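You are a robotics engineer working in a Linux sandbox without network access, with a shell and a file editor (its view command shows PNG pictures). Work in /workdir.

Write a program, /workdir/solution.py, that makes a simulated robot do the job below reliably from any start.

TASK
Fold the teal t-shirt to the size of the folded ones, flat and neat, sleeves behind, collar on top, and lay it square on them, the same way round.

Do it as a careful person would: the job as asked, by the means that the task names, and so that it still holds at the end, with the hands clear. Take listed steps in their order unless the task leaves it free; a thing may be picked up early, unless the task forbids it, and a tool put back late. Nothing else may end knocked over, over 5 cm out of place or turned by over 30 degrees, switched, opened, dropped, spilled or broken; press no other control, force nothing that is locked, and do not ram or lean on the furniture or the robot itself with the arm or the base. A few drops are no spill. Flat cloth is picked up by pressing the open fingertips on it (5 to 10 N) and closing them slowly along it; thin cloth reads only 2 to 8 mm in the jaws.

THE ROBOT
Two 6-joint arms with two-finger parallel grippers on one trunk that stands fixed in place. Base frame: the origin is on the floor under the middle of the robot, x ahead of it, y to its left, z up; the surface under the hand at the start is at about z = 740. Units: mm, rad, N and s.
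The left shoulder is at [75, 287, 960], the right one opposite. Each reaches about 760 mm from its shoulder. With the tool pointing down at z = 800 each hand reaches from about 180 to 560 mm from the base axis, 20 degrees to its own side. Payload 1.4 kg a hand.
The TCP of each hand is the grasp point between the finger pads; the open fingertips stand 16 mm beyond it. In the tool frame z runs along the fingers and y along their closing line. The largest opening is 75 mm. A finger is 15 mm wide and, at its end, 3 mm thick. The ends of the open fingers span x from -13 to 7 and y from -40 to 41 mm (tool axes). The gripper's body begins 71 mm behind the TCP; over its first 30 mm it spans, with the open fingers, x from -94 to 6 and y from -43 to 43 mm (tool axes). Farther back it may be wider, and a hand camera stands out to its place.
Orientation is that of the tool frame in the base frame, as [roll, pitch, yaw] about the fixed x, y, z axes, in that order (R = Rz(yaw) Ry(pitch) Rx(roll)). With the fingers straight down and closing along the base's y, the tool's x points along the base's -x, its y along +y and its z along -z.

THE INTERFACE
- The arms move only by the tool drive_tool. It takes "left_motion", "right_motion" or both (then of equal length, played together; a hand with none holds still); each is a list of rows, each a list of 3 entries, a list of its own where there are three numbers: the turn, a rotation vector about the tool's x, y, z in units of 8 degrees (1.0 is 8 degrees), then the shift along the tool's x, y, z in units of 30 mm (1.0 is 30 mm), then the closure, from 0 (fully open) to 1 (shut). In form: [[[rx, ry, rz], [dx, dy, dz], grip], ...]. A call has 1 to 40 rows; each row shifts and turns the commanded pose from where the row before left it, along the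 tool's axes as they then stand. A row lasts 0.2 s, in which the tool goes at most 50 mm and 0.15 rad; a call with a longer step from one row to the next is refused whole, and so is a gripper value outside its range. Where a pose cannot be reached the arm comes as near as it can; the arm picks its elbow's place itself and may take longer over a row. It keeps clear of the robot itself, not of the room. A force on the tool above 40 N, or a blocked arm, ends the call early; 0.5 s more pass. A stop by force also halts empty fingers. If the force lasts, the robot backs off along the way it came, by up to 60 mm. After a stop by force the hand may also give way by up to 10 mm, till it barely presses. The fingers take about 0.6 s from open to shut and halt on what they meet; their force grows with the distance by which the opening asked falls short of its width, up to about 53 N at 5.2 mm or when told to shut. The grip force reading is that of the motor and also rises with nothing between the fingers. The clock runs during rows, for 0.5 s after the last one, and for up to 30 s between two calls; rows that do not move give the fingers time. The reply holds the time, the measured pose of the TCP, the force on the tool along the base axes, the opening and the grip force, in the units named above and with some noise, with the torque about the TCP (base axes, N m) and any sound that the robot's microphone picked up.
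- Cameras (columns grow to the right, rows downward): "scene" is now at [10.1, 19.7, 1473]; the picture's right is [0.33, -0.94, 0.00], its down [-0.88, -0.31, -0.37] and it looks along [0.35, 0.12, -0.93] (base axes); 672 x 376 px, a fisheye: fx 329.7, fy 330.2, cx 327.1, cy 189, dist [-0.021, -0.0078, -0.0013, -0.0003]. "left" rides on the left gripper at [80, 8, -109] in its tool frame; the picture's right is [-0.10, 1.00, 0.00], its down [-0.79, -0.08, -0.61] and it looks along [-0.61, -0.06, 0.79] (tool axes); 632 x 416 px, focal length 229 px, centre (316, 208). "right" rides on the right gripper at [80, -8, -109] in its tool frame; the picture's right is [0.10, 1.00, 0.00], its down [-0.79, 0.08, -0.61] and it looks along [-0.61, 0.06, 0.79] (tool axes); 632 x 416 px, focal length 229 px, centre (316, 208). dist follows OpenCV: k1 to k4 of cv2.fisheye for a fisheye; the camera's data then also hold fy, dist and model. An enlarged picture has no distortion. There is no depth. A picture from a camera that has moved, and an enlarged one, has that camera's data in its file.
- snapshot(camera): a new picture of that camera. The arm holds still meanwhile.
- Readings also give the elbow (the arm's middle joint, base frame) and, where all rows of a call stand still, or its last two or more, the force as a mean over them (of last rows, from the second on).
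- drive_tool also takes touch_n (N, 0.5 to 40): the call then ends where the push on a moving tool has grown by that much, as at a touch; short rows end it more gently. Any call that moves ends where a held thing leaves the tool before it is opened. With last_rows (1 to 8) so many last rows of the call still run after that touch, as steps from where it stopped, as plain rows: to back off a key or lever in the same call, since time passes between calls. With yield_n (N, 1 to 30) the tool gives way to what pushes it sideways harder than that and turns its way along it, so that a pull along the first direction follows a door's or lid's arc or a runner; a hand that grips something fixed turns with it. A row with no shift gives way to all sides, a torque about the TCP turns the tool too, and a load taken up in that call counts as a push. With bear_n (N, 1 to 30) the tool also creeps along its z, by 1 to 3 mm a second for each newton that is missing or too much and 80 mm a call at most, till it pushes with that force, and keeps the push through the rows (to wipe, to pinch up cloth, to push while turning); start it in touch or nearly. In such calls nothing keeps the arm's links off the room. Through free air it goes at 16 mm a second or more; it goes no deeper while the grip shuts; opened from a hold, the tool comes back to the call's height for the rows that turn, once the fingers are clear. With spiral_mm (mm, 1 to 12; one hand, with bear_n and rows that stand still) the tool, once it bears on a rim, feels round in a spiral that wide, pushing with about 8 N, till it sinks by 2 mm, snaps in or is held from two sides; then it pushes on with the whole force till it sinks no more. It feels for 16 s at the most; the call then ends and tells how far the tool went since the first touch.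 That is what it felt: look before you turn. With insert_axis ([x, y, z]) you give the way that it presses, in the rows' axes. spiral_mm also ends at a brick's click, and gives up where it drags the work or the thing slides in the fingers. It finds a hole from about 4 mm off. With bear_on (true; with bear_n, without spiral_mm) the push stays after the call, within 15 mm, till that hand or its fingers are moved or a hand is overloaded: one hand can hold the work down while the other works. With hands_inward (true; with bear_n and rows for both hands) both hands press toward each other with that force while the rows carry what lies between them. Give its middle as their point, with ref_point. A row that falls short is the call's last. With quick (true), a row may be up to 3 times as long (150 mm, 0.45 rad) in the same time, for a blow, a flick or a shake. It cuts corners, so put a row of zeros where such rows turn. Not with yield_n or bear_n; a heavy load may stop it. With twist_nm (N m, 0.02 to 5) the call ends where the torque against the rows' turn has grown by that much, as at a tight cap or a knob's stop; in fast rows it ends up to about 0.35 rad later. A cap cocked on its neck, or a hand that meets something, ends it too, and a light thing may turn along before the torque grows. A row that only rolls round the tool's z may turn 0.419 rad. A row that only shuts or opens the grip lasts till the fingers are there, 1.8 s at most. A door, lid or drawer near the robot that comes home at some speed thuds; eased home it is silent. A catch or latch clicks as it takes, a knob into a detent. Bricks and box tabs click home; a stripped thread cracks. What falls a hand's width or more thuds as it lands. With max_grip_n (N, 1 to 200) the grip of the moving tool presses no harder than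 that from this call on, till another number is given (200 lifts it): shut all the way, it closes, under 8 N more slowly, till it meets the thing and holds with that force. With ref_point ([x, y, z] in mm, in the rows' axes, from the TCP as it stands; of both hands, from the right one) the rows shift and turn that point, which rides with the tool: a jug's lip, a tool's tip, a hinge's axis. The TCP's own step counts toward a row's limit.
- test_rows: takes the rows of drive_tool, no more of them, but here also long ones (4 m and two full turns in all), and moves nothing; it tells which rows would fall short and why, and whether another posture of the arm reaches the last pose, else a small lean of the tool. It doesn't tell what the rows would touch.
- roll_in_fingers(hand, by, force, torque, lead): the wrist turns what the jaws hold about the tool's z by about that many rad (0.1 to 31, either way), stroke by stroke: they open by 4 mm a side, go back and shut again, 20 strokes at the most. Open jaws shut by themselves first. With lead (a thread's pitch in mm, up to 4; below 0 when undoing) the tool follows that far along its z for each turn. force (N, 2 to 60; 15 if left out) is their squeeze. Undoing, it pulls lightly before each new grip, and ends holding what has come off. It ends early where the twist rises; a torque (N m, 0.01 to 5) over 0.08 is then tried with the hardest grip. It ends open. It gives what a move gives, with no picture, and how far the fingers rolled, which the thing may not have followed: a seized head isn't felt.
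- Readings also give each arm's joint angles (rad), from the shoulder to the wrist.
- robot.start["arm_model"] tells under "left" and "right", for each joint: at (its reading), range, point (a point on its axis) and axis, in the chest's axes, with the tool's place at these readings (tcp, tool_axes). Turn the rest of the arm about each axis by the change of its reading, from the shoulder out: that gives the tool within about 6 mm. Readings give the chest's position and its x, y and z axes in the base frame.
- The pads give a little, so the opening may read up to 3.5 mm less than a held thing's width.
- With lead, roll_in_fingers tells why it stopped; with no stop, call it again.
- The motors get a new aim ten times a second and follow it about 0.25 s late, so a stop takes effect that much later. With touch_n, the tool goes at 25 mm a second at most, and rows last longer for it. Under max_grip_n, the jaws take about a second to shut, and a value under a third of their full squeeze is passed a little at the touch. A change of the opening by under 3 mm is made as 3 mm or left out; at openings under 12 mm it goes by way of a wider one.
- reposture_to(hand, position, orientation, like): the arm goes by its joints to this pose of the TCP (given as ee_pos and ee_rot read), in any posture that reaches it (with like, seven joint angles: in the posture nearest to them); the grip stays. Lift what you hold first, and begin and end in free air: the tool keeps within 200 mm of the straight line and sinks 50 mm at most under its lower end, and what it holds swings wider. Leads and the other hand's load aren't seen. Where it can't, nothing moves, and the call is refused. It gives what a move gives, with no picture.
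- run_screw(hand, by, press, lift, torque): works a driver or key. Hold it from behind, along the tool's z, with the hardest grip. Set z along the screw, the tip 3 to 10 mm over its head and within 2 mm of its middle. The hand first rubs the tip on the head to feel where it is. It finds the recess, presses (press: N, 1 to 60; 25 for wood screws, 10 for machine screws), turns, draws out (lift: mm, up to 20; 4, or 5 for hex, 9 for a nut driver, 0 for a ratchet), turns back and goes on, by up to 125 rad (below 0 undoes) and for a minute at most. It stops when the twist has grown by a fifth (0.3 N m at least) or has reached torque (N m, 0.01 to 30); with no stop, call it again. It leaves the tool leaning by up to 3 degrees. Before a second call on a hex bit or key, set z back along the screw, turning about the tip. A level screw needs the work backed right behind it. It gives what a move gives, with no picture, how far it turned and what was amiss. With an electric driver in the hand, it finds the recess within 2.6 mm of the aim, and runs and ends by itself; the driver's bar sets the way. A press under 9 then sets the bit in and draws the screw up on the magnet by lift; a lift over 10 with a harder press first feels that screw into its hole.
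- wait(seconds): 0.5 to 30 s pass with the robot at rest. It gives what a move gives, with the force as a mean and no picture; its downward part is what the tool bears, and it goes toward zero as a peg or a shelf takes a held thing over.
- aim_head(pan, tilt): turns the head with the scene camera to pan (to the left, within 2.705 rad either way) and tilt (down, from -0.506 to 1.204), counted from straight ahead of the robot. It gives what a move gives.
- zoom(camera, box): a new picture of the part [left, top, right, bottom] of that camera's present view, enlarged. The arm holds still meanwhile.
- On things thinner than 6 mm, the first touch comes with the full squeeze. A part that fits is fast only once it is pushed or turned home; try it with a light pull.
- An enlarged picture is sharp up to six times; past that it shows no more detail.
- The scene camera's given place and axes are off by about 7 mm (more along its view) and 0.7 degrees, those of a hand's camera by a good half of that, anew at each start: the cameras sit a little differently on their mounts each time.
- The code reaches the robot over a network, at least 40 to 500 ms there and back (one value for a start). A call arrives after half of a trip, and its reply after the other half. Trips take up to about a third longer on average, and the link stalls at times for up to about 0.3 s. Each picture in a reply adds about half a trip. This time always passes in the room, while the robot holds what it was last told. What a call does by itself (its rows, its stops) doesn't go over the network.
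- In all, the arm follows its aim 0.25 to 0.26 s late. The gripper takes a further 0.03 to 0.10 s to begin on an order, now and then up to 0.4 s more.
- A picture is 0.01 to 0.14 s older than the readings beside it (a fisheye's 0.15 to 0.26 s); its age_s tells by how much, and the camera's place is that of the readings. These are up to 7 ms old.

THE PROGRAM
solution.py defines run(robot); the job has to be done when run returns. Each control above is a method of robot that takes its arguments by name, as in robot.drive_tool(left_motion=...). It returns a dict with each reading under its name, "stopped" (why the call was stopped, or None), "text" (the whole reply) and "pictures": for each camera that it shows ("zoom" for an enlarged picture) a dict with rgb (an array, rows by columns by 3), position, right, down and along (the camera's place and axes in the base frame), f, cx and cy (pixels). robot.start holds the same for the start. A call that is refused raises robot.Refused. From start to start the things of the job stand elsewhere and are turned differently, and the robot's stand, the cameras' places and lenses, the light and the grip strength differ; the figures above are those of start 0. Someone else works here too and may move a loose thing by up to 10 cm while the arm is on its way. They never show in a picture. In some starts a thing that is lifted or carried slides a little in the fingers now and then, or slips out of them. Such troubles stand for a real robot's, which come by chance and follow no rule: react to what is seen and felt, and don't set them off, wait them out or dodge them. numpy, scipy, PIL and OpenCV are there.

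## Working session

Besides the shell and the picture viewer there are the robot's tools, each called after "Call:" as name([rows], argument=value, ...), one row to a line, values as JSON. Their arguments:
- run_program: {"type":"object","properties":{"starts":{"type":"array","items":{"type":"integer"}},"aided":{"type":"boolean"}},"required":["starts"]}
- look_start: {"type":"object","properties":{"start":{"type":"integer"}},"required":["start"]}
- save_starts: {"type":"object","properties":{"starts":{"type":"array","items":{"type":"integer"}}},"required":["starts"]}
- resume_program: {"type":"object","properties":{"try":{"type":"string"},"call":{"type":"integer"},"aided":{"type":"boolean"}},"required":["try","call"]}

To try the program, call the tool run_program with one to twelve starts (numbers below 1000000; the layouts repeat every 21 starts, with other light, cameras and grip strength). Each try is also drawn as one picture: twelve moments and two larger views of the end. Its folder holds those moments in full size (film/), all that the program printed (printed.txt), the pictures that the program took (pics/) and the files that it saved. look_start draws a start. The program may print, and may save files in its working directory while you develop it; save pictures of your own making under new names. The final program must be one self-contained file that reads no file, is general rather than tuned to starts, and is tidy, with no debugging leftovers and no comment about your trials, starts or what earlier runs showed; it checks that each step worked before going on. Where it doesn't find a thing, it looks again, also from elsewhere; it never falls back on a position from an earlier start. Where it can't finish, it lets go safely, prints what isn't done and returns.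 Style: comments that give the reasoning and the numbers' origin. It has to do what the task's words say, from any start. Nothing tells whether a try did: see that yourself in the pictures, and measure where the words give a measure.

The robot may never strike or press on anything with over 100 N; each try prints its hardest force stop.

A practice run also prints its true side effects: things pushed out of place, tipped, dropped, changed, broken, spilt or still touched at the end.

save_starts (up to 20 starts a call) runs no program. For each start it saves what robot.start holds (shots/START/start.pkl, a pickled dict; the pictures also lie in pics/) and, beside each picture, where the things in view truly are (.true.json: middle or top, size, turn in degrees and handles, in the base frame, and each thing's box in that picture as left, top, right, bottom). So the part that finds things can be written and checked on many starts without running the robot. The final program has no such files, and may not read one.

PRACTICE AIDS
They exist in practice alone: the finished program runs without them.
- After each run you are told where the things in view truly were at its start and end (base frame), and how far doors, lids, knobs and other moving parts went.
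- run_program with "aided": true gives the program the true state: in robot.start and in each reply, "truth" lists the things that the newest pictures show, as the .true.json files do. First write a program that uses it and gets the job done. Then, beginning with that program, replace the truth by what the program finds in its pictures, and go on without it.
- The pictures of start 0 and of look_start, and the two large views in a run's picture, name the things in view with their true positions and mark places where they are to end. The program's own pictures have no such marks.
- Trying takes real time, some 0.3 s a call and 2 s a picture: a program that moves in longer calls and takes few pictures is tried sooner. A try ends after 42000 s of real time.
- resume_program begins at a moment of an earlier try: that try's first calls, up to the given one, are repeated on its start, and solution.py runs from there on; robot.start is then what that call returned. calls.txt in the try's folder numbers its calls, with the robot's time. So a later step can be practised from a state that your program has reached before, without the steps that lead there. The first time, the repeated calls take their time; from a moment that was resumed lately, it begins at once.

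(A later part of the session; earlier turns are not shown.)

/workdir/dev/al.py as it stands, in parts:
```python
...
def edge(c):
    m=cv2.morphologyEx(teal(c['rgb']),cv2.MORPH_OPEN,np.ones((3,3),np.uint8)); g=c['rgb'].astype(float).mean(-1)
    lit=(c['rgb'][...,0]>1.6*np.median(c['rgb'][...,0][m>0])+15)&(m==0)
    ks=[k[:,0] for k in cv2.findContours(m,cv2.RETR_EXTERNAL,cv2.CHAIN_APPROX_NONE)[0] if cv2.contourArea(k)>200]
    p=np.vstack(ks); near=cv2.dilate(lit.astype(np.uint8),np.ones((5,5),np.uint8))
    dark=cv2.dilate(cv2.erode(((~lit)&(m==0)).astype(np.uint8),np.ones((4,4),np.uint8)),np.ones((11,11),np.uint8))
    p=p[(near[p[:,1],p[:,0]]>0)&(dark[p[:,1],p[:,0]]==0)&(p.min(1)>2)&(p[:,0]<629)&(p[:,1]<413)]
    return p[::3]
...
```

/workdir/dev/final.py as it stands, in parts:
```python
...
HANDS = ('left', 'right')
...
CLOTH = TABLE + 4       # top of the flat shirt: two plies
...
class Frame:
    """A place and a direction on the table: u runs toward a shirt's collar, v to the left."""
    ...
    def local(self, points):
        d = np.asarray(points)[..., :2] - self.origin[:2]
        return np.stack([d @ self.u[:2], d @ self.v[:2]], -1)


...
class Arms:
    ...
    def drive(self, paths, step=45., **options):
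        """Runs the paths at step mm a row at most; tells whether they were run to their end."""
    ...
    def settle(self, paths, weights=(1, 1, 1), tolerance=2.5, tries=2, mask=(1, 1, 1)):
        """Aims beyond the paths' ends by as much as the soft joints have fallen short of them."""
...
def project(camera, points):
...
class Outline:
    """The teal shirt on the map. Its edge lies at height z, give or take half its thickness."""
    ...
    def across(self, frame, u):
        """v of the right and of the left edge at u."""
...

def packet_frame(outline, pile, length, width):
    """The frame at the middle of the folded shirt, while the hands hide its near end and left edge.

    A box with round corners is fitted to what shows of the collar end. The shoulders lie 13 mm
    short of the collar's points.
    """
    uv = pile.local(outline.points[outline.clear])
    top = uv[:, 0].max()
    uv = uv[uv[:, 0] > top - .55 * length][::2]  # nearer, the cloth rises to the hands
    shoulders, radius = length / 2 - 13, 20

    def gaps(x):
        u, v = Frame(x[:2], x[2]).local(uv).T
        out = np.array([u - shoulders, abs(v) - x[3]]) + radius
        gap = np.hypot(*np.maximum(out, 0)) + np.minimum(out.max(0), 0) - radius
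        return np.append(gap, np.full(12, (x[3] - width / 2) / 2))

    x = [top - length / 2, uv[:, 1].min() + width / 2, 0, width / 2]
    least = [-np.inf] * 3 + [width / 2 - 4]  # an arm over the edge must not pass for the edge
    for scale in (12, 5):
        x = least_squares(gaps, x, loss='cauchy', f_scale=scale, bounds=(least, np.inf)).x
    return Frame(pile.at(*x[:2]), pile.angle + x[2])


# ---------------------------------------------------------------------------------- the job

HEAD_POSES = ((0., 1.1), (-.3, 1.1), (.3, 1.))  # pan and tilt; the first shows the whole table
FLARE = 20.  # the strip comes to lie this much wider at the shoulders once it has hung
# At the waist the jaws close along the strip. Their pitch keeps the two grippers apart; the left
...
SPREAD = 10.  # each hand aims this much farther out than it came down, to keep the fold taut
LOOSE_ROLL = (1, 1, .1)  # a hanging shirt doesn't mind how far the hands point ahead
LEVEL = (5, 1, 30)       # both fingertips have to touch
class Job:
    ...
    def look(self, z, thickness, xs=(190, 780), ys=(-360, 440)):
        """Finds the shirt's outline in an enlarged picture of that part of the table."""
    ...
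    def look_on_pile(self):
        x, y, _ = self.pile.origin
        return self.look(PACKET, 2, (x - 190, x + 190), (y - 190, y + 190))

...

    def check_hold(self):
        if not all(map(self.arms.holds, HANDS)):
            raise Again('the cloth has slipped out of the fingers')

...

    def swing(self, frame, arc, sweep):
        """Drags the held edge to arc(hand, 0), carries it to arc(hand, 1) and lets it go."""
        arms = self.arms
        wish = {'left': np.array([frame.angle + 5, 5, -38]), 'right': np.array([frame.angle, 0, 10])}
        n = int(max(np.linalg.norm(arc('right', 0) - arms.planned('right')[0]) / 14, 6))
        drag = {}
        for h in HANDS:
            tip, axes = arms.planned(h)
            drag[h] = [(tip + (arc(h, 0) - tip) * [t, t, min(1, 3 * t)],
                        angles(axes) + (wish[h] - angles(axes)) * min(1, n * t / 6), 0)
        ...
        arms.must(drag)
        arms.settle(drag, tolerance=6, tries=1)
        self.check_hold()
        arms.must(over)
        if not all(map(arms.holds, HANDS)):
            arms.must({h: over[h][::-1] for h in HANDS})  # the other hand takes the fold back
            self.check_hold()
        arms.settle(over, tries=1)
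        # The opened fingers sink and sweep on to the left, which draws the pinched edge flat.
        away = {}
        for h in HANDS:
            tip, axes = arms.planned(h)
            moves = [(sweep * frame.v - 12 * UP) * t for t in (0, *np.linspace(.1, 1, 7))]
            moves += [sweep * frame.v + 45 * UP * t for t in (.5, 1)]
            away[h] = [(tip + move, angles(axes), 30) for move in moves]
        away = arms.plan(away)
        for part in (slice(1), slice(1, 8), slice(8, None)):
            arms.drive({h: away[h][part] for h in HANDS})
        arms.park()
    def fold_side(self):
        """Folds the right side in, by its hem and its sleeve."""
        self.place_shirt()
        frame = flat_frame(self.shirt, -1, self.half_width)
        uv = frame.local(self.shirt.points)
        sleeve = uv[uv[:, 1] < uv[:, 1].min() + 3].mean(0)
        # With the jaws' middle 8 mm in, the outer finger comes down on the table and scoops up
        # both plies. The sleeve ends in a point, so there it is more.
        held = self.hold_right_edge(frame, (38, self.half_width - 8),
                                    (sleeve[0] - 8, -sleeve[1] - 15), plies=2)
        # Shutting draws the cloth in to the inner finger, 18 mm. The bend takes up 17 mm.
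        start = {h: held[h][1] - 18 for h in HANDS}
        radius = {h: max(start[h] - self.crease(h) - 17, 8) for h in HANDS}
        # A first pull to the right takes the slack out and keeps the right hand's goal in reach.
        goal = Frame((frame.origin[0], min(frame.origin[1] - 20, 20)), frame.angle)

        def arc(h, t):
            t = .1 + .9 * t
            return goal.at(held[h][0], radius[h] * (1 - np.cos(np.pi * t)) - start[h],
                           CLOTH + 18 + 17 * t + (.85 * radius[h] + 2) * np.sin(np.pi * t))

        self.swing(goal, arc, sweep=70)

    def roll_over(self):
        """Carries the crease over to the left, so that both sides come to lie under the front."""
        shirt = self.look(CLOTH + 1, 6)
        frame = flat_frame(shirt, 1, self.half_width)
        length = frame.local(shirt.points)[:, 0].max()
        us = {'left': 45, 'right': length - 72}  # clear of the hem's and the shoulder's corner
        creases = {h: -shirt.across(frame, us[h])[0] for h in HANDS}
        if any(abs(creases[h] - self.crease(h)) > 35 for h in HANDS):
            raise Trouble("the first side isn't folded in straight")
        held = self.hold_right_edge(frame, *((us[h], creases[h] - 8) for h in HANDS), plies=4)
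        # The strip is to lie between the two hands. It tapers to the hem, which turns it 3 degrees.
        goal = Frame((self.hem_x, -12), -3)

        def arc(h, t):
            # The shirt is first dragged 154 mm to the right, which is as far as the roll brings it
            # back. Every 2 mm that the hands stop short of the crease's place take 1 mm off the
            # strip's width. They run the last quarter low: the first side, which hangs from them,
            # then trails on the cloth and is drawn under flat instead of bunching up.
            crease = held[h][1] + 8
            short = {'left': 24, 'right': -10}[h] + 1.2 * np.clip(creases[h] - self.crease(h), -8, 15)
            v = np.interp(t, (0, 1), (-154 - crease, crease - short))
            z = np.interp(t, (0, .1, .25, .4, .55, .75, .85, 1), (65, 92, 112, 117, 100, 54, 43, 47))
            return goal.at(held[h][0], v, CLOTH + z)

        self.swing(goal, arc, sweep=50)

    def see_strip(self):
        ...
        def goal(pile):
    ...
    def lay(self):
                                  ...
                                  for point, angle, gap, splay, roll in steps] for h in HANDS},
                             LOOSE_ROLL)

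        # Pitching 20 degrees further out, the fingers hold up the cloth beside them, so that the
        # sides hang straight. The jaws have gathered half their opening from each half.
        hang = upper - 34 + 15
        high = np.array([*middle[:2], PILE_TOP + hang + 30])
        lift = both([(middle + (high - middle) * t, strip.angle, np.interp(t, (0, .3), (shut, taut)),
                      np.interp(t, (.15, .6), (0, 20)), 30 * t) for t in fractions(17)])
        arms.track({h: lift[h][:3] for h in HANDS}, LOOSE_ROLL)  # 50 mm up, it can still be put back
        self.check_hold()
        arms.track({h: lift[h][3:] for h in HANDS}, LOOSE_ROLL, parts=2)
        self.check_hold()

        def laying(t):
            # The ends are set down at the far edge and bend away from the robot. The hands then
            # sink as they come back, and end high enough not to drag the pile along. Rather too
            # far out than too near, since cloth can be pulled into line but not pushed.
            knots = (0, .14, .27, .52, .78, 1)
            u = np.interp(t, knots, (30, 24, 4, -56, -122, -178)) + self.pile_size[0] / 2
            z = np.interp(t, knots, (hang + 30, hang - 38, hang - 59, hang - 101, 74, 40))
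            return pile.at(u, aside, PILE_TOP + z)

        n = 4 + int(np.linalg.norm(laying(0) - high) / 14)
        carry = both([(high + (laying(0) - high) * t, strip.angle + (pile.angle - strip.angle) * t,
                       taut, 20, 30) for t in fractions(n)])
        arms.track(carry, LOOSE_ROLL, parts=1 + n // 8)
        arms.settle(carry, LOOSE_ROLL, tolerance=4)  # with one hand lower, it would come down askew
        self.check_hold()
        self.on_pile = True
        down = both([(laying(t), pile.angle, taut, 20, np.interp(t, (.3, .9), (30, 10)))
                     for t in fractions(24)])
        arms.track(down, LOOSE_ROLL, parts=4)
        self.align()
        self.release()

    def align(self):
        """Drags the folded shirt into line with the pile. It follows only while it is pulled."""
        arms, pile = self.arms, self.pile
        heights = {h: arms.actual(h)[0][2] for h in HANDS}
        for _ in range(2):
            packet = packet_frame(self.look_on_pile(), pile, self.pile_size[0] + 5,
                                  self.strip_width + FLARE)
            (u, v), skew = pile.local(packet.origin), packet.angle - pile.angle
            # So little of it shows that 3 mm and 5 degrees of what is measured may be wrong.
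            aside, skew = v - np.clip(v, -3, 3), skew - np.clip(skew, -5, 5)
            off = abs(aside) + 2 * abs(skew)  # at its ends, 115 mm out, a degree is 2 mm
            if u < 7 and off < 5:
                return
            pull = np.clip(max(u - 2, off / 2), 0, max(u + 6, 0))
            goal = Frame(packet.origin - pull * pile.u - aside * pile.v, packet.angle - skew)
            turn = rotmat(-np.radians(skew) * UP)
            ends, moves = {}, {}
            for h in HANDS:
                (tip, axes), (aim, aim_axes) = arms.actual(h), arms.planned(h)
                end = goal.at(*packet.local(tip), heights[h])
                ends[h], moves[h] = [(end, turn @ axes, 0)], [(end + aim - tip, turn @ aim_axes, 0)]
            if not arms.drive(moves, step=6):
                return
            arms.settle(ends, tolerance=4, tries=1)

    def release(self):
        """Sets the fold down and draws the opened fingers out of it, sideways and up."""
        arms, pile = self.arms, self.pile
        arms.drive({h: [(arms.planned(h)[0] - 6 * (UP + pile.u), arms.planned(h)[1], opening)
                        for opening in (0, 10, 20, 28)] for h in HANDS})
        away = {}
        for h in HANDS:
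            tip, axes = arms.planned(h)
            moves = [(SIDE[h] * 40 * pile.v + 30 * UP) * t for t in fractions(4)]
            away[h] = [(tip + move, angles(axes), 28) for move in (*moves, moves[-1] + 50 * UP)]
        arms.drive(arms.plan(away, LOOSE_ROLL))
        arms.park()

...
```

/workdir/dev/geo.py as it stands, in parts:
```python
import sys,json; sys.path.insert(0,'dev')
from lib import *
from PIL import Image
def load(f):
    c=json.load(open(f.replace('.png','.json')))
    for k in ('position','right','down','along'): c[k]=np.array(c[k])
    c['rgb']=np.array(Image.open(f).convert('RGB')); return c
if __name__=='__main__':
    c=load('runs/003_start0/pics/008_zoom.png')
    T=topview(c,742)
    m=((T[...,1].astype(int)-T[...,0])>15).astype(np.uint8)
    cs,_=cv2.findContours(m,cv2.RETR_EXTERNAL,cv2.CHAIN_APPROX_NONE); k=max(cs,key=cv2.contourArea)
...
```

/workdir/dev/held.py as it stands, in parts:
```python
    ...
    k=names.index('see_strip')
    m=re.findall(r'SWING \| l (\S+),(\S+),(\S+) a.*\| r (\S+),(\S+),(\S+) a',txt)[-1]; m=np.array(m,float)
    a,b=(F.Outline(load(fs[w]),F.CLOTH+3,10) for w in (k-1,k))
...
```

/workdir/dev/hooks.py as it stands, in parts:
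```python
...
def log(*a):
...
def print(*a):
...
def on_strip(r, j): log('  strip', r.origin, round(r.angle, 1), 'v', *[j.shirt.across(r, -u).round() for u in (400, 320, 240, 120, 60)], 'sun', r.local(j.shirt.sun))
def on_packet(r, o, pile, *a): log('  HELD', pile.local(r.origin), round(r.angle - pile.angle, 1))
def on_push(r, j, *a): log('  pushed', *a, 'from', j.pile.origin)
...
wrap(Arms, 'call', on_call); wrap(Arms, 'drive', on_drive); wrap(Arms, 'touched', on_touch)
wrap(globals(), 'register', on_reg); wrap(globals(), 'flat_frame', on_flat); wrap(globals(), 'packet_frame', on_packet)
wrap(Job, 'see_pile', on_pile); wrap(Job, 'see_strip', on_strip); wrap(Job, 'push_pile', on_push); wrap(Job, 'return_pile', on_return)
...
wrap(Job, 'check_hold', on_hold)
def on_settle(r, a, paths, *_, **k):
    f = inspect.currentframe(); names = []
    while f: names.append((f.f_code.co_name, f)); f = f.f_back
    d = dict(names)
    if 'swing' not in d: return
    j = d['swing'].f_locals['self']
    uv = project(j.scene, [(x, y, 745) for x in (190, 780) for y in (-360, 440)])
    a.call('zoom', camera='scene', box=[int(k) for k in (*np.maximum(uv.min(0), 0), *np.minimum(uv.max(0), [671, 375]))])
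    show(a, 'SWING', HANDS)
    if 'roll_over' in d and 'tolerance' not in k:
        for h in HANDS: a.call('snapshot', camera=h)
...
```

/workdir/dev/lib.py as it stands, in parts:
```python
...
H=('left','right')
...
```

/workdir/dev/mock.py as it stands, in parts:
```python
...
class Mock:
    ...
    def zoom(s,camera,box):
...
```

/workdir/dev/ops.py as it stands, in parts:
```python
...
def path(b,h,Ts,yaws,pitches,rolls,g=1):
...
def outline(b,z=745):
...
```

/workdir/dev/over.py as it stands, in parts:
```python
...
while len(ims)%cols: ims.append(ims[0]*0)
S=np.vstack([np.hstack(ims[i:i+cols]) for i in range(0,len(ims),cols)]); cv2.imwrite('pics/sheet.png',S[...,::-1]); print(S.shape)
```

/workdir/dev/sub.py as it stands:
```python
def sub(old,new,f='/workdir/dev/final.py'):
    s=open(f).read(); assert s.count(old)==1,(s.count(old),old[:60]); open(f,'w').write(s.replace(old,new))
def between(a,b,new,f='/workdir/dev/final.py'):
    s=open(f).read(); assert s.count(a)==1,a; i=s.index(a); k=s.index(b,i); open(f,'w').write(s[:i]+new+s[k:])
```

```bash
cd /workdir && cat > dev/aligntest.py <<'E'
import sys,glob,re,pickle,os; sys.path.insert(0,'dev')
from geo import load
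import final as F, numpy as np
np.set_printoptions(precision=1,suppress=True,linewidth=200)
D=[]
for run in sys.argv[1:]:
  for d in sorted(glob.glob(f'runs/{run}_*')):
    txt=open(d+'/log.txt').read()
    fs=sorted(glob.glob(d+'/pics/*zoom.png')); names=re.findall(r'PIC (\S+)',txt)
    if 'faults' not in names or 'align' not in names: continue
    m=re.findall(r'  pile \[ *(\S+) +(\S+) +\S+ *\] (\S+) \[ *(\S+) +(\S+?) *\]',txt.split('PIC align')[0])[-1]; m=np.array(m,float)
    pile=F.Frame(m[:2],m[2])
    sw=np.array(re.findall(r'\[ *(-\d+)\. +(\d+)\.\]',re.findall(r'  strip .*',txt)[-1]),float); sw=np.median(sw[2:,1]-sw[2:,0])
    def hands(t):
        out=[]
        for h in 'lr':
            out.append(pile.local(np.array(re.findall(r'\| '+h+r' (\S+),(\S+),\S+ a',t)[-1],float)))
        return np.array(out)
    parts=txt.split('PIC align'); end=hands(txt.split('] release')[0])
    fin=F.Outline(load(fs[names.index('faults')]),F.PACKET,2)
    ks=[k for k,n in enumerate(names) if n=='align']
    for i,k in enumerate(ks):
        o=F.Outline(load(fs[k]),F.PACKET,2); 
        D.append(dict(name=d[5:8]+d[-3:],i=i,pile=(m[:2],m[2]),size=m[3:],sw=sw,hands=hands('PIC align'.join(parts[:i+1])),end=end,pts=pile.local(o.points),clear=o.clear,sun=pile.local(o.sun),fin=pile.local(fin.points),fsun=pile.local(fin.sun)))
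pickle.dump(D,open('/tmp/align.pkl','wb')); print(len(D))
E
python3 dev/aligntest.py 039 040 042 043; cat > /tmp/a.py <<'E'
import sys,pickle; sys.path.insert(0,'/workdir/dev')
import numpy as np, final as F
from scipy.optimize import least_squares
np.set_printoptions(precision=1,suppress=True,linewidth=200)
D=pickle.load(open('/tmp/align.pkl','rb'))
def fit(d,prior):
    uv=d['pts'][d['clear']]; length=d['size'][0]+5; width=d['sw']+20
    top=uv[:,0].max(); uv=uv[uv[:,0]>top-.55*length][::2]; sh,rad=length/2-13,20
    def gaps(x):
        u,v=F.Frame(x[:2],x[2]*prior).local(uv).T; out=np.array([u-sh,abs(v)-x[3]])+rad
        return np.concatenate([np.hypot(*np.maximum(out,0))+np.minimum(out.max(0),0)-rad,np.full(12,(x[3]-width/2)/2),[x[2]*1e-3]])
    x=[top-length/2,uv[:,1].min()+width/2,0,width/2]
    for s in (12,5): x=least_squares(gaps,x,loss='cauchy',f_scale=s,bounds=([-np.inf]*3+[width/2-4],np.inf)).x
    return x,top-length/2
R=[]
for d in D:
    if d['name'] in('039703','039713'): continue
    f=d['fin']; mv=(d['end']-d['hands']).mean(0); rot=np.degrees(np.arctan2(*(d['hands'][0]-d['hands'][1])))-np.degrees(np.arctan2(*(d['end'][0]-d['end'][1])))
    us=np.linspace(f[:,0].min()+25,f[:,0].max()-35,9); mids=[(f[abs(f[:,0]-u)<4,1].min()+f[abs(f[:,0]-u)<4,1].max())/2 for u in us]; sl,v0=np.polyfit(us,mids,1)
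    vs=np.linspace(-60,60,9)+v0; near=np.median([f[abs(f[:,1]-v)<4,0].min() for v in vs]); far=np.percentile([f[abs(f[:,1]-v)<4,0].max() for v in np.linspace(-70,70,15)+v0],70)
    tu=(near+far)/2-mv[0]; tv=v0-mv[1]-np.radians(rot)*100; ta=np.degrees(sl)-rot
    a,top=fit(d,1); b,_=fit(d,0); hm=d['hands'].mean(0)
    R.append([tu,tv,ta,a[0],a[1],a[2],b[0],b[1],top,hm[0],hm[1],d['i'],near-mv[0],far-mv[0],rot]); print(d['name'],d['i'],np.array(R[-1]))
R=np.array(R); np.save('/tmp/R.npy',R)
f=R[:,11]==0
print('first: true',R[f,:3].mean(0),R[f,:3].std(0))
for n,t,e in (('u free',0,3),('u fixed',0,6),('u top',0,8),('u hand',0,9),('v free',1,4),('v fixed',1,7),('v hand',1,10),('angle',2,5)): x=R[:,t]-R[:,e]; print(n,round(x.mean(),1),round(x.std(),1))
for t,c in ((0,[6,9]),(1,[7,10]),(2,[5,7,10])):
    A=np.c_[R[:,c],np.ones(len(R))]; w=np.linalg.lstsq(A,R[:,t],rcond=None)[0]; print(t,np.round(w,2).tolist(),(A@w-R[:,t]).std().round(1))
E
python3 /tmp/a.py
```

```text
74
039672 0 [ -15.7    4.9    2.7  -11.1    9.5   -1.2  -11.1    8.6  -10.7  -82.2   10.1    0.  -131.2   99.9    0. ]
039674 0 [  -8.1   24.5   10.4   -6.9   17.5    5.1   -6.2   20.2   -5.   -83.4   11.7    0.  -114.7   98.5   -5. ]
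039674 1 [  -8.    15.7    9.9   -8.4   11.9    8.    -6.4   15.9   -4.9  -83.4    3.6    1.  -114.7   98.6   -4.6]
039676 0 [ -10.     9.1    4.7  -12.2    5.6    5.   -10.7    9.    -7.4  -83.9    8.9    0.  -120.7  100.7    0. ]
039685 0 [  -4.7    3.2   -2.3   -4.8   10.3   -1.7   -5.3    9.1    2.3  -85.4    7.3    0.  -115.5  106.1    0. ]
039687 0 [  -2.5   -7.6    5.2    7.     4.8   -2.8    7.4    2.4    6.7  -82.1    8.7    0.  -117.8  112.9    0. ]
039701 0 [  -7.9   -3.6    3.1   -6.3   -4.2   -1.3   -7.3   -5.1   -7.3  -82.2    5.7    0.  -119.4  103.6    0. ]
039707 0 [ -13.9   46.8   14.7  -11.8   21.1   10.5  -10.5   26.9   -5.3  -84.3    9.     0.  -119.4   91.6  -11.6]
039707 1 [ -14.5   31.9    9.   -16.7   17.1    9.4  -13.2   22.3  -11.7  -84.9    4.     1.  -120.    91.    -6. ]
040715 0 [   4.9    0.6   -4.8    7.1    4.6   -8.2    2.8   -2.2    0.2  -68.     5.9    0.  -105.8  115.5    4. ]
040715 1 [   0.9   -2.8   -0.8    4.     0.9   -5.3    1.1   -3.1   -0.1  -72.    -4.6    1.  -109.8  111.6    0. ]
040719 0 [ 23.2  -7.3  -6.6  16.    3.  -10.9  10.9  -5.4  21.4 -63.1   6.6   0.  -83.8 130.1   4.8]
040719 1 [  9.2 -12.7  -2.6   8.2  -5.2  -3.2   7.5  -7.4  12.  -77.1  -5.9   1.  -97.8 116.1   0.8]
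040734 0 [   3.8   20.8    9.6   -1.2    9.7    7.3    3.6   16.8    0.6  -65.8    3.9    0.  -107.9  115.4   -7. ]
040734 1 [   0.5    7.8    6.6   -3.6    3.5    9.6    3.    13.     0.   -69.    -3.9    1.  -111.2  112.1   -4.1]
040735 0 [   4.9    0.3    1.    12.    -0.2   -2.5   11.3   -1.4   10.8  -68.7   10.3    0.  -105.1  114.9   -1. ]
040735 1 [  -5.2   -2.     0.1    2.2    4.7   -3.4    2.2    1.6    5.7  -78.8    9.6    1.  -115.2  104.9    0. ]
040738 0 [ 17.  -15.9  -9.6   8.5  -6.5  -9.5   6.8 -15.9   9.4 -63.3   7.3   0.  -94.2 128.2   5.2]
040738 1 [  10.8  -12.3   -3.8    7.5  -11.4   -4.     7.2  -15.2    4.1  -69.5    0.8    1.  -100.4  122.    -0.6]
040745 0 [   4.3   -7.7    0.6    2.5   -9.1    2.4    2.9   -7.5    2.2  -65.4    4.1    0.  -103.4  111.9   -0.5]
040745 1 [   0.9   -2.9    0.1   -0.7   -6.2    1.1   -0.6   -5.4   -0.8  -68.9    9.7    1.  -106.8  108.5    0. ]
040749 0 [   2.    16.6    2.8    2.4    7.8   -1.3    1.5    6.5    0.1  -69.7    5.4    0.  -106.4  110.4   -0.5]
040749 1 [  -1.6    2.8    1.4    5.7    7.6   -4.     2.3    4.6   -1.   -73.4   -5.9    1.  -110.   106.8    0.9]
040753 0 [   4.6    3.8   -6.7    6.9   -1.5   -8.2    3.7   -7.9   -0.4  -68.6    7.5    0.  -104.9  114.1    7.4]
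040753 1 [   0.3    7.9   -2.2    5.    -0.2   -7.6    0.9   -6.3   -1.7  -72.9    3.7    1.  -109.2  109.9    3. ]
040754 0 [ 24.  -12.1   2.9  13.9  -6.7  -3.8  12.4  -8.8   7.2 -66.1  10.7   0.  -85.3 133.4   2.8]
040754 1 [ 12.1 -11.    2.9  11.2   4.2  -7.5  10.3  -2.1   9.1 -78.   11.8   1.  -97.3 121.4   2.8]
042759 0 [ 13.4 -17.7  -6.2  52.9  29.8 -38.2   9.5   0.1  11.9 -62.4   9.8   0.  -96.6 123.5   6.7]
042759 1 [  -7.5  -48.    24.1   -6.5  -41.    29.2    0.4  -26.6   -4.1  -83.4  -73.3    1.  -117.5  102.5  -23.6]
042761 0 [ 19.3  12.6   1.5  13.4  15.5  -4.7  11.4  11.6  13.1 -66.2   1.2   0.  -88.4 127.    1.2]
042761 1 [  7.9   0.2   2.7   5.7   6.4   0.7   5.7   6.9   4.7 -77.6 -13.2   1.  -99.9 115.6   0. ]
042762 0 [ 16.4  19.1  10.9  16.6  24.5  -1.3  15.7  23.7  10.9 -64.7   3.5   0.  -89.1 121.9  -1.8]
042762 1 [   2.3   -0.5   12.1    2.6    9.7    6.9    7.5   14.7    2.   -78.8  -18.4    1.  -103.2  107.9   -3.1]
042763 0 [   1.9   -2.1   -1.6    8.2   -0.1   -3.9    5.4   -4.     9.6  -65.4    3.8    0.  -107.3  111.2   -0. ]
042763 1 [  -3.    -3.    -1.6    4.7    0.1   -3.8    2.    -3.7    6.2  -70.3    3.     1.  -112.3  106.3    0. ]
042764 0 [ 24.  -13.8  -1.2  10.3 -12.9   7.1  13.4  -9.4  22.1 -64.    0.1   0.  -87.8 135.9  -3. ]
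042764 1 [ 16.5  -5.   -3.4  12.6  -2.9  -2.9  11.4  -4.2  13.9 -71.5  12.9   1.  -95.4 128.3  -0.7]
042765 0 [ 14.6 -15.4  -8.5  11.2  -2.4 -12.4   4.1 -17.   17.8 -65.    0.5   0.  -88.  117.2   6.9]
042765 1 [  8.6 -15.7  -4.7   7.4  -3.6  -8.4   1.9 -11.9   9.4 -71.   -6.5   1.  -94.  111.2   3. ]
042767 0 [ 14.5  -7.2  -7.2  14.2   8.9 -13.4   7.8  -6.6  26.4 -66.1   5.2   0.  -90.8 119.8   7.7]
042767 1 [   3.8  -11.1    0.5    4.4   -3.2   -4.8    2.9   -7.5    8.3  -76.7  -12.1    1.  -101.4  109.1    0. ]
042768 0 [ 10.1  37.2  14.2   9.9  19.9   6.   13.6  23.8  12.5 -67.6   4.4   0.  -94.1 114.2  -6.1]
042768 1 [   1.4   18.8   13.     2.1   12.2    8.3    7.9   17.6    5.1  -76.3  -11.8    1.  -102.8  105.5   -4.9]
042769 0 [ 16.2  -0.5   1.5  15.9   4.   -0.8  15.9   3.4  10.2 -64.9   4.    0.  -92.5 124.8   1.2]
042769 1 [   3.4    1.1    3.2    9.4    3.5    0.     9.4    3.5    6.1  -77.7    2.6    1.  -105.3  112.    -0.6]
042773 0 [ 11.8   0.7   0.2  14.5   7.7  -4.3  11.2   5.8  11.5 -64.4   6.8   0.  -96.3 120.    0.6]
042773 1 [   2.1   -3.8    0.8    5.1    4.9   -2.     3.5    3.9    3.2  -74.2    1.2    1.  -106.1  110.2    0. ]
042774 0 [ 16.2   0.    2.3  16.5  -2.8   0.2  16.6  -2.6  15.4 -63.5   5.4   0.  -96.5 128.9  -1.1]
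042774 1 [   1.2   -2.7    1.2    2.3   -3.9    0.1    2.4   -3.8    2.5  -78.5    4.5    1.  -111.4  113.9    0. ]
043777 0 [   3.6  -10.1   -6.1    8.8    3.7  -13.6    0.1   -4.5   -3.3  -63.5    5.7    0.  -101.8  108.9    8.1]
043777 1 [  -4.7   -8.     2.    -4.7   -1.5   -3.3   -5.2   -4.4   -2.7  -71.7   -6.3    1.  -110.   100.7    0. ]
043778 0 [ 20.7   3.4   0.8  26.   20.2 -11.1  17.2  12.8  26.6 -67.1   2.7   0.  -88.2 129.7   7.3]
043778 1 [   0.4   -8.9    8.     5.9   -4.2    3.4    6.2   -4.    -0.6  -87.4  -22.3    1.  -108.6  109.3    0. ]
043779 0 [ 15.8  -6.6  -0.9   7.   -4.5   0.2   7.1  -4.3   4.3 -62.7   5.5   0.  -91.8 123.3   0. ]
043781 0 [   6.8   -1.     0.7    4.8    1.7   -4.1    3.4   -0.9    0.   -64.8    6.1    0.  -103.7  117.3    0. ]
043782 0 [ 22.8  17.1   6.3  13.7  18.9  -4.5  10.6  15.2  16.3 -62.1   8.    0.  -85.  130.6  -0.1]
043782 1 [ 10.4   0.8   6.9   7.6   7.3   0.3   7.7   7.3   6.4 -74.5  -9.2   1.  -97.4 118.2  -0.6]
043784 0 [ 12.1   3.5   3.4   5.9   4.5   4.8   6.4   7.6   9.5 -64.7   6.8   0.  -99.4 123.7   0. ]
043786 0 [ 16.8 -12.4  -5.   15.1   9.2 -12.7  12.2   3.2  31.9 -63.9   2.2   0.  -92.3 126.    9.3]
043786 1 [   6.6  -14.6    4.3   -0.3   -3.6    6.3    1.2    1.1    2.4  -74.1  -16.2    1.  -102.5  115.8    0. ]
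043787 0 [ 13.3  22.   12.7   4.4  12.5   8.1   8.3  18.1   6.7 -65.3   4.7   0.  -95.7 122.3 -10.1]
043787 1 [   6.2   10.2    9.5   -1.8    5.8   10.9    3.1   14.3    3.5  -72.5   -1.6    1.  -102.9  115.2   -6.9]
043792 0 [ 19.8  -3.5  -4.6   8.9  -3.9  -1.3   8.4  -5.2  20.9 -62.8   4.9   0.  -89.2 128.8   0.2]
043792 1 [ 14.8  -2.6  -4.4   7.7  -4.9  -1.9   7.   -6.5  17.  -67.8   5.5   1.  -94.1 123.8   0. ]
043793 0 [ 13.9   9.9   1.7  11.1  12.4  -4.4   9.8   8.3  13.1 -63.4   6.    0.  -93.4 121.2   0. ]
043793 1 [   5.    -0.8    1.7    4.     4.    -0.7    3.8    3.4    2.2  -72.3   -4.7    1.  -102.3  112.3    0. ]
043796 0 [ 18.4   4.2  -2.2  16.4   6.9  -5.6  17.1   2.   14.  -65.6   6.1   0.  -87.3 124.1   1. ]
043796 1 [   4.1    0.2   -1.2    2.9    3.5   -4.5    3.4   -0.4   -0.1  -79.9    0.4    1.  -101.6  109.8    0. ]
043797 0 [ 16.7  19.1   9.4   9.9  16.9   6.7  14.7  21.8  16.2 -63.9   2.3   0.  -94.6 128.1  -6.9]
043797 1 [   8.4    5.4    7.5    4.2    9.5    9.5   11.3   16.6   11.5  -72.2   -8.2    1.  -103.   119.7   -5. ]
first: true [9.4 3.5 1.3] [10.7 14.4  6.3]
u free 0.4 6.9
u fixed 1.4 5.1
u top 0.1 5.4
u hand 78.0 6.1
v free -3.0 9.6
v fixed -1.6 7.1
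v hand -0.1 14.0
angle 3.4 5.1
0 [0.86, 0.52, 39.22] 4.0
1 [1.05, 0.27, -2.05] 6.2
2 [0.35, 0.3, -0.19, 2.04] 2.6
```

```bash
cd /workdir && cat > /tmp/h.py <<'E'
import sys,glob,re,pickle; sys.path.insert(0,'/workdir/dev')
from geo import load,project
import final as F, numpy as np, cv2
exec(open('/tmp/a.py').read().split('R=[]')[0])
ims=[]; sc=1.
for d in D:
    if d['i'] or d['name'][:3] not in('040','042','043'): continue
    dd=f"runs/{d['name'][:3]}_start{d['name'][3:]}"; txt=open(dd+'/log.txt').read()
    fs=sorted(glob.glob(dd+'/pics/*zoom.png')); names=re.findall(r'PIC (\S+)',txt)
    ks=[k for k,n in enumerate(names) if n=='on_hold']
    if not ks: continue
    c=load(fs[ks[-1]]); pile=F.Frame(*d['pile']); b,_=fit(d,0)
    t=txt.rsplit('PIC on_hold',1)[0]; H=[np.array(re.findall(r'\| '+h+r' (\S+),(\S+),(\S+) a',t)[-1],float) for h in 'lr']; m=(H[0]+H[1])/2; um,vm=pile.local(m)
    v,z=np.meshgrid(np.arange(150,-150,-1/sc),np.arange(1060,760,-1/sc))
    P=pile.origin+(um-8)*pile.u+v[...,None]*pile.v+z[...,None]*F.UP
    uv=project(c,P).astype(np.float32); im=cv2.remap(c['rgb'],uv[...,0],uv[...,1],1); im=np.ascontiguousarray((255*(im/255.)**.7).astype(np.uint8))
    for y in (-90,0,90): cv2.line(im,(150-y,0),(150-y,300),(255,0,0),1)
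    cv2.putText(im,f"{d['name']} far {b[1]:.0f} hand {vm:.0f} dz {H[0][2]-H[1][2]:.0f}",(3,292),0,.45,(255,255,255),1); ims.append((b[1],im))
ims=[i for _,i in sorted(ims,key=lambda x:x[0])]
while len(ims)%6: ims.append(ims[0]*0)
cv2.imwrite('pics/sheet.png',np.vstack([np.hstack(ims[i:i+6]) for i in range(0,len(ims),6)])[...,::-1])
E
python3 /tmp/h.py
```

```text
(no output)
```

View /workdir/pics/sheet.png

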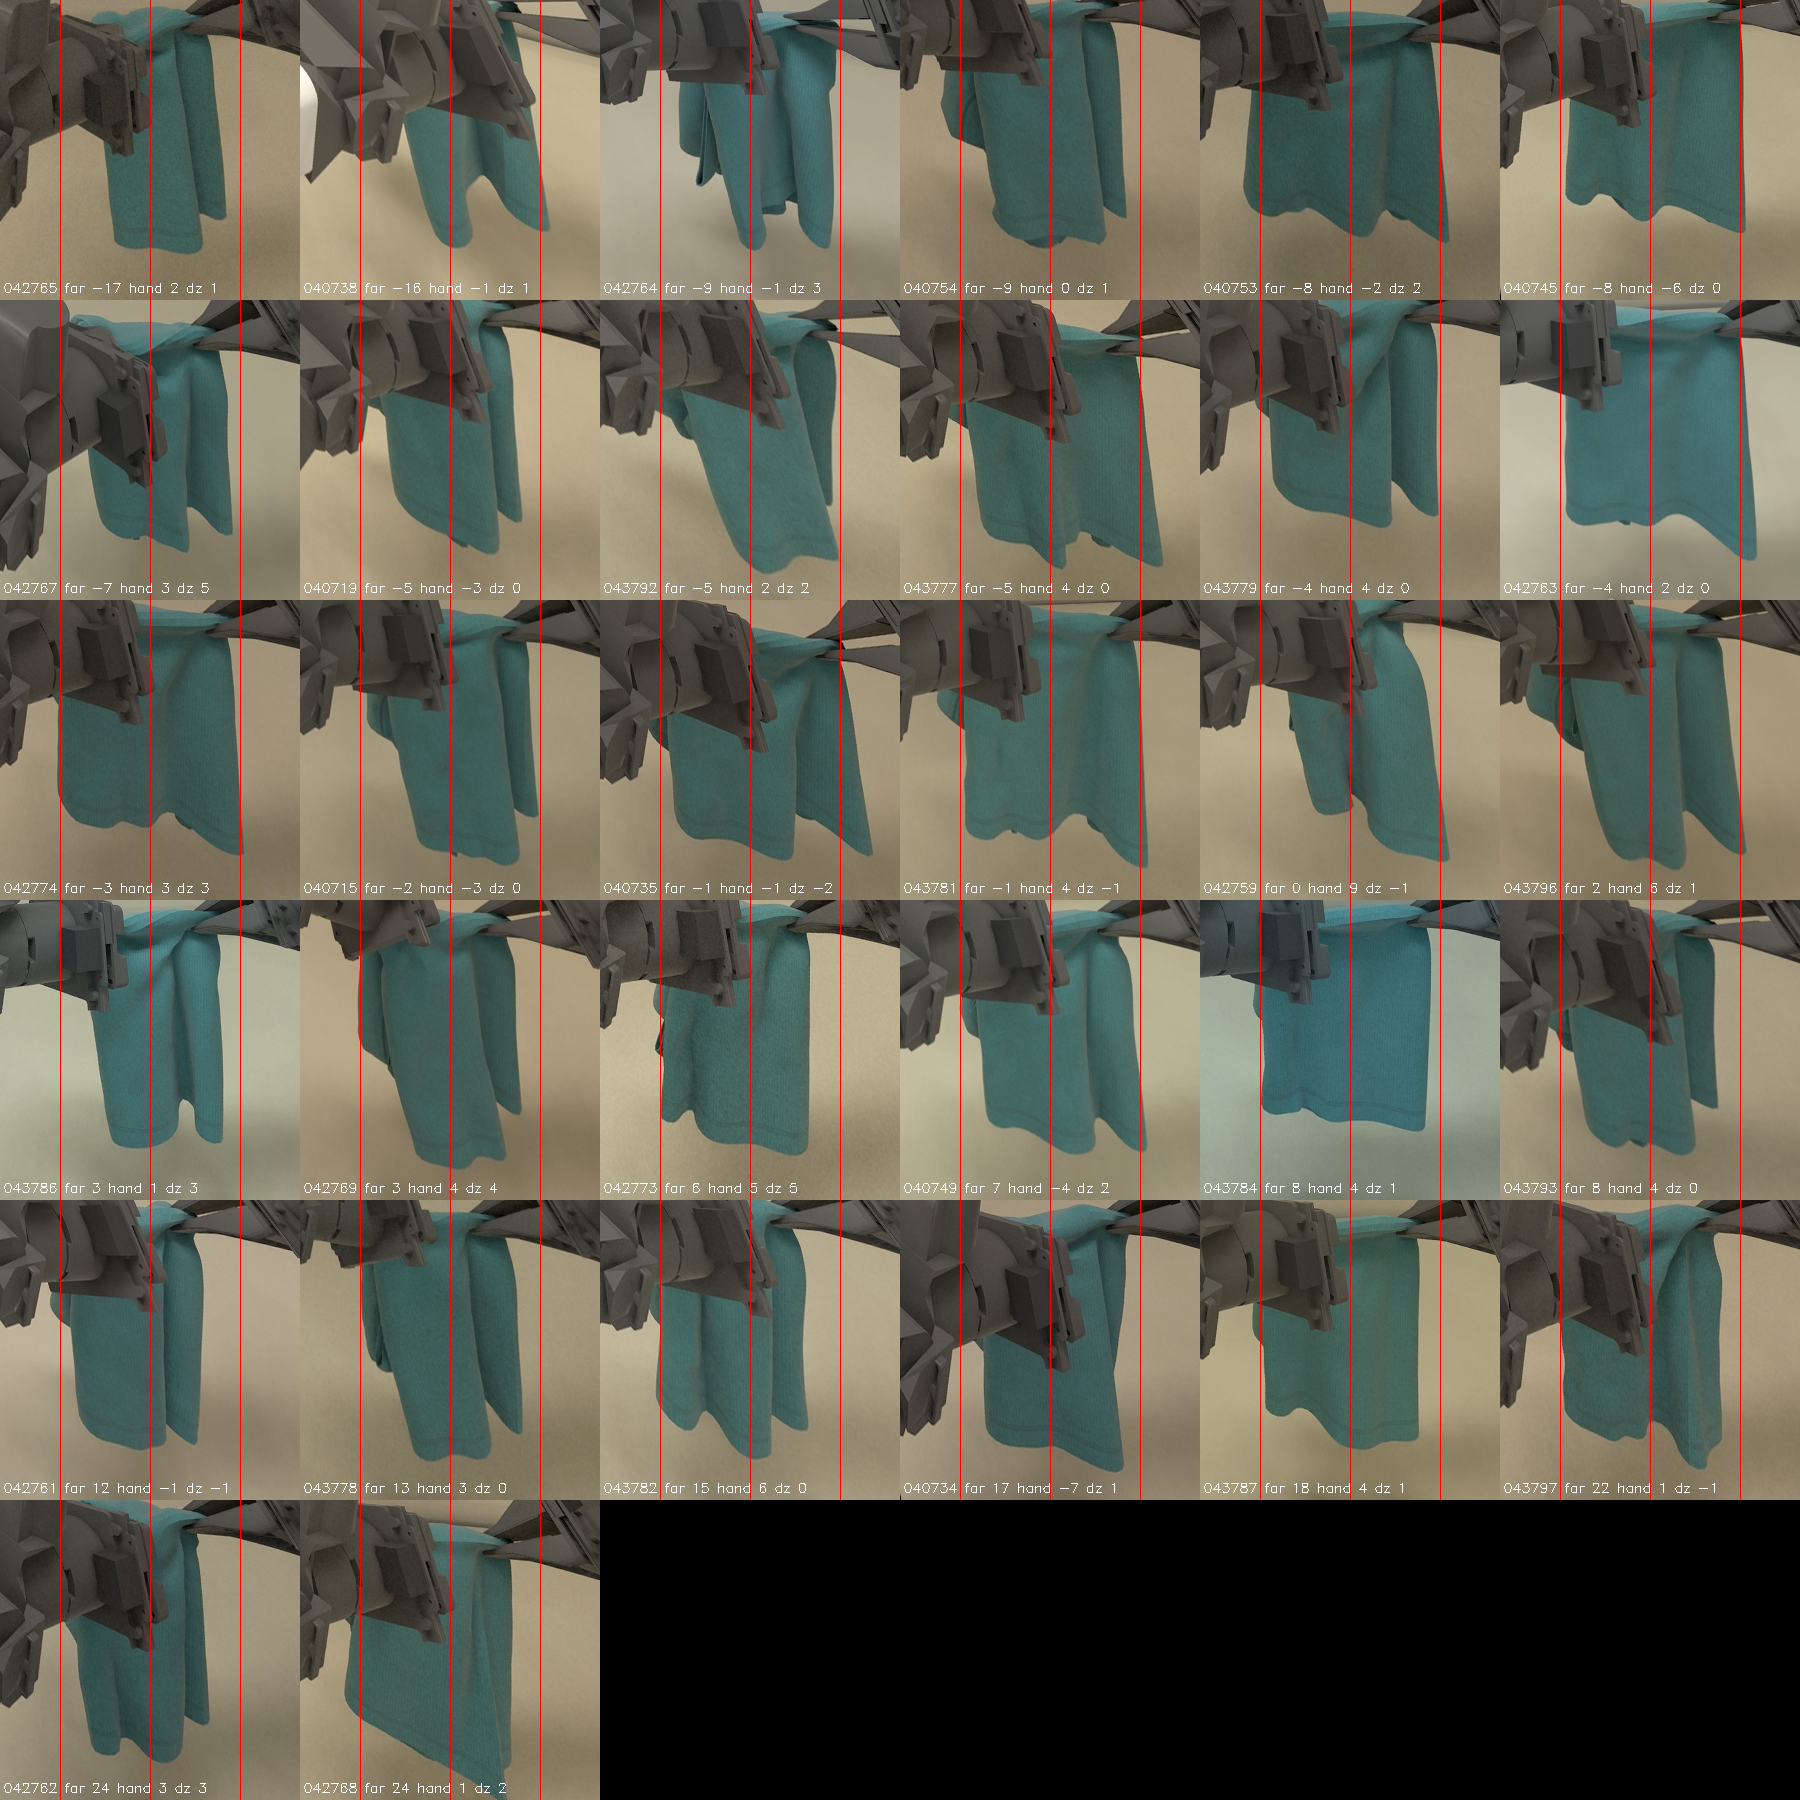

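```bash
cd /workdir && cp dev/final.py dev/final_043.py && python3 - <<'E'
import sys; sys.path.insert(0,'dev')
from sub import sub,between
between("def packet_frame(","# ---------------------------------------------------------------------------------- the job",'''def packet_middle(outline, pile, length, width):
    """(u, v) of the folded shirt on the pile, while the hands hide its near end and left edge.

    A box with round corners is fitted to what shows of the collar end. The shoulders lie 13 mm
    short of the collar's points.
    """
    uv = pile.local(outline.points[outline.clear])
    top = uv[:, 0].max()
    uv = uv[uv[:, 0] > top - .55 * length][::2]  # nearer, the cloth rises to the hands
    shoulders, radius = length / 2 - 13, 20

    def gaps(x):
        u, v = (uv - x[:2]).T
        out = np.array([u - shoulders, abs(v) - x[2]]) + radius
        gap = np.hypot(*np.maximum(out, 0)) + np.minimum(out.max(0), 0) - radius
        return np.append(gap, np.full(12, (x[2] - width / 2) / 2))

    x = [top - length / 2, uv[:, 1].min() + width / 2, width / 2]
    least = [-np.inf, -np.inf, width / 2 - 4]  # an arm over the edge must not pass for the edge
    for scale in (12, 5):
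        x = least_squares(gaps, x, loss='cauchy', f_scale=scale, bounds=(least, np.inf)).x
    return x[:2]


''')
between("    def align(self):","    def release(self):",'''    def align(self):
        """Pulls the folded shirt into line with the pile."""
        arms, pile = self.arms, self.pile
        u, v = packet_middle(self.look_on_pile(), pile, self.pile_size[0] + 5, self.strip_width + FLARE)
        # The fold settles 3 mm outward when let go. The shirt trails like a cart: its far half
        # follows a move aside by less than half, so going all the way would only set it askew.
        self.nudge({h: -np.clip(u + 3, 0, 35) * pile.u - .4 * np.clip(v, -30, 30) * pile.v for h in HANDS})

''')
sub('''    def check_hold(self):''','''    def nudge(self, moves):
        """Slowly shifts the hands, with the cloth that they hold, from where they truly are."""
        arms = self.arms
        aims, ends = ({h: [(pose(h)[0] + move, pose(h)[1], 0)] for h, move in moves.items()}
                      for pose in (arms.planned, arms.actual))
        if arms.drive(aims, step=6):
            arms.settle(ends, tolerance=3, tries=1)

    def check_hold(self):''')
sub('''    def swing(self, frame, arc, sweep):
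        """Drags the held edge to arc(hand, 0), carries it to arc(hand, 1) and lets it go."""''','''    def swing(self, frame, arc):
        """Drags the held edge to arc(hand, 0) and carries it to arc(hand, 1)."""''')
sub('''        # The opened fingers sink and sweep on to the left, which draws the pinched edge flat.
        away = {}
''','''
    def drop_edge(self, frame, sweep):
        """Opens the fingers. They sink and sweep on to the left, which draws the pinched edge flat."""
        arms, away = self.arms, {}
''')
sub("        self.swing(goal, arc, sweep=70)\n","        self.swing(goal, arc)\n        self.drop_edge(goal, sweep=70)\n")
sub("        self.swing(goal, arc, sweep=50)\n",'''        self.swing(goal, arc)
        # The held edge drops 28 mm farther out. A strip that is too narrow would hang in pleats, so
        # it is rolled on. Most of what it lacks is at the hem.
        shirt = self.look(CLOTH + 3, 10)
        width = np.median([np.ptp(shirt.across(goal, u)) for u in range(130, 230, 20)]) + 28
        lack = np.clip(self.pile_size[1] - FLARE - width, 0, 20)
        if lack > 2:
            self.nudge({'left': 2.3 * lack * goal.v, 'right': .6 * lack * goal.v})
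        self.drop_edge(goal, sweep=50)
''')
sub("short = {'left': 24, 'right': -10}[h]","short = {'left': 24, 'right': -16}[h]")
sub("FLARE = 20.  #","FLARE = 18.  #")
sub("LOOSE_ROLL = (1, 1, .1)","SPLAY = 20.\nLOOSE_ROLL = (1, 1, .1)")
sub("np.interp(t, (.15, .6), (0, 20))","np.interp(t, (.15, .6), (0, SPLAY))")
sub("taut, 20, 30) for t","taut, SPLAY, 30) for t")
sub("pile.angle, taut, 20, np.interp","pile.angle, taut, SPLAY, np.interp")
s=open('dev/hooks.py').read()
s=s[:s.index('def on_settle')]
s=s.replace("def on_packet(r, o, pile, *a): log('  HELD', pile.local(r.origin), round(r.angle - pile.angle, 1))","def on_packet(r, o, pile, *a): log('  HELD', r)").replace("'packet_frame'","'packet_middle'")
s+="def on_nudge(r, j, m): log('  NUDGE', *m.values())\nwrap(Job, 'nudge', on_nudge)\n"
open('dev/hooks.py','w').write(s)
E
cat dev/score.py; cat dev/final.py dev/hooks.py > solution.py; echo "SPLAY = (3., 11.)[START // 21 % 2]; log('SPLAY', SPLAY)" >> solution.py; cat dev/mock.py | head -60
```

```text
# score.py: paste-free scoring needs the tool text; here: logs of a run
import sys,glob,re
for d in sorted(glob.glob(f'runs/{sys.argv[1]}*'),key=lambda d:int(d.split('start')[1])):
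    t=open(d+'/log.txt').read(); print('==',d[5:],'layout',int(d.split('start')[1])%21)
    print(' jaws',re.findall(r'PINCH \| (\w) .* w([\d.]+)',t).__repr__().replace("', '",'').replace("'",'').replace('(','').replace(')',''))
    for l in t.split('\n'):
        if re.search(r'HELD|    !|anew|Not done|FAILED|returned',l): print(l[:200])
    for k in ('frame 1','strip'):
        m=re.findall('  '+k+'.*',t)
        if m: print(m[-1])
# dry run of solution.py on ideal arms with the pictures of an earlier try: mock.py runs/NNN_startK
import sys,glob,os,pickle,re,tempfile,numpy as np; sys.path.insert(0,'/workdir/dev')
from geo import load
from scipy.spatial.transform import Rotation as Ro
d=os.path.abspath(sys.argv[1]); start=int(d.split('start')[1])
class Mock:
    class Refused(Exception): pass
    def __init__(s):
        s.st=pickle.load(open(f'/workdir/shots/{min(start%21,19)}/start.pkl','rb')); s.start=dict(s.st); s.n=0
        s.pics={k:[f for f in sorted(glob.glob(f'{d}/pics/*_{k}.png')) if not os.path.basename(f).startswith('000')] for k in ('scene','left','right','zoom')}
    def reply(s,**k):
        s.n+=1; return dict(s.st,stopped=None,text='clock',**k)
    def pic(s,k):
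        f=s.pics[k].pop(0) if len(s.pics[k])>1 else s.pics[k][0]
        return s.reply(pictures={k:load(f)})
    def snapshot(s,camera): return s.pic(camera)
    def zoom(s,camera,box):
        assert box[2]>box[0] and box[3]>box[1],box
        return s.pic('zoom')
    def aim_head(s,**k): return s.reply()
    def wait(s,**k): return s.reply()
    def test_rows(s,**k): return s.reply()
    def drive_tool(s,**k):
        ls=[len(k[h+'_motion']) for h in ('left','right') if h+'_motion' in k]; assert len(set(ls))==1 and 0<ls[0]<=40,ls
        for h in ('left','right'):
            P,R=np.array(s.st[h+'_ee_pos']),Ro.from_euler('xyz',s.st[h+'_ee_rot']).as_matrix()
            for r,t,g in k.get(h+'_motion',[]):
                assert np.linalg.norm(t)*30<=50 and np.linalg.norm(r)*np.radians(8)<=.15 and 0<=g<=1,(r,t,g)
                P=P+R@np.array(t)*30; R=R@Ro.from_rotvec(np.radians(8)*np.array(r)).as_matrix(); s.st[h+'_gripper_width']=max(75*(1-g),6.)
            s.st[h+'_ee_pos'],s.st[h+'_ee_rot']=P.tolist(),Ro.from_matrix(R).as_euler('xyz').tolist()
        s.st['clock']+=.2*ls[0]+.5
        return s.reply()
w=f'/tmp/mock/900_start{sys.argv[2] if len(sys.argv)>2 else start}'; os.makedirs(w,exist_ok=True); os.chdir(w); open('log.txt','w')
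g={}; exec(compile(open('/workdir/solution.py').read(),'/workdir/solution.py','exec'),g); m=Mock(); g['run'](m); print('calls',m.n,'clock',m.st['clock'],w+'/log.txt')
```

```bash
cd /workdir && rm -rf /tmp/m && mkdir -p /tmp/m && cp -r runs/043_start777 /tmp/m/ && rm /tmp/m/043_start777/pics/{029,033,062,067,068}_* && sed -i "s/HELD|/HELD|NUDGE|SPLAY|/" dev/score.py && python3 dev/mock.py /tmp/m/043_start777 | tail; grep -A3 "NUDGE\|HELD" /tmp/mock/900_start777/log.txt | cut -c1-160
```

```text
Folded to [193. 196.] mm on a pile of [227. 189.] mm; near, right, far and left edge stand out by [-34.  13.  -0.  -6.] mm.
Not done: the shirt's front isn't on top; the shirt isn't within 25 mm of the pile's size; the shirt isn't within 25 mm of the pile's edges; the pile isn't back in its place.
calls 112 clock 209.3000000000001 /tmp/mock/900_start777/log.txt
  NUDGE [ 1.1 20.4  0. ] [0.3 5.3 0. ]
[41 t=76] drop_edge | l 252,48,791 a2,2,-35 e1,0,6 F0,1,0 w30.0 | r 559,72,791 a-9,18,26 e0,-0,6 F0,-0,-1 w30.0
[42 t=78] drop_edge | l 254,98,779 a-0,-2,-34 e1,0,6 F0,1,0 w30.0 | r 561,122,779 a-10,22,31 e0,-0,6 F0,-0,-1 w30.0
[43 t=79] drop_edge | l 254,98,836 a2,4,-37 e1,0,6 F0,1,0 w30.0 | r 561,122,836 a-10,23,33 e0,-0,6 F0,-0,-1 w30.0
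--
  HELD [ 0.  -5.7]
[76 t=128] nudge | l 263,-256,822 a-86,45,10 e1,1,7 F0,1,0 w6.0 | r 271,-395,822 a-86,-26,10 e0,-0,7 F0,-0,-1 w6.0
  NUDGE [-3.1  2.1  0. ] [-3.1  2.1  0. ]
[77 t=130] release | l 257,-256,816 a-86,45,10 e1,1,7 F0,1,0 w27.999999999999996 | r 265,-395,816 a-86,-26,10 e0,-0,7 F0,-0,-1 w27.999999999999996
[78 t=131] release | l 255,-217,896 a-86,45,10 e1,1,7 F0,1,0 w27.999999999999996 | r 268,-435,896 a-86,-26,10 e0,-0,7 F0,-0,-1 w27.999999999999996
[79 t=137] travel | l 291,441,887 a-0,0,0 e1,1,7 F0,1,0 w27.999999999999996 | r 270,-620,887 a-30,0,-0 e0,-0,7 F0,-0,-1 w27.999999999999996
```

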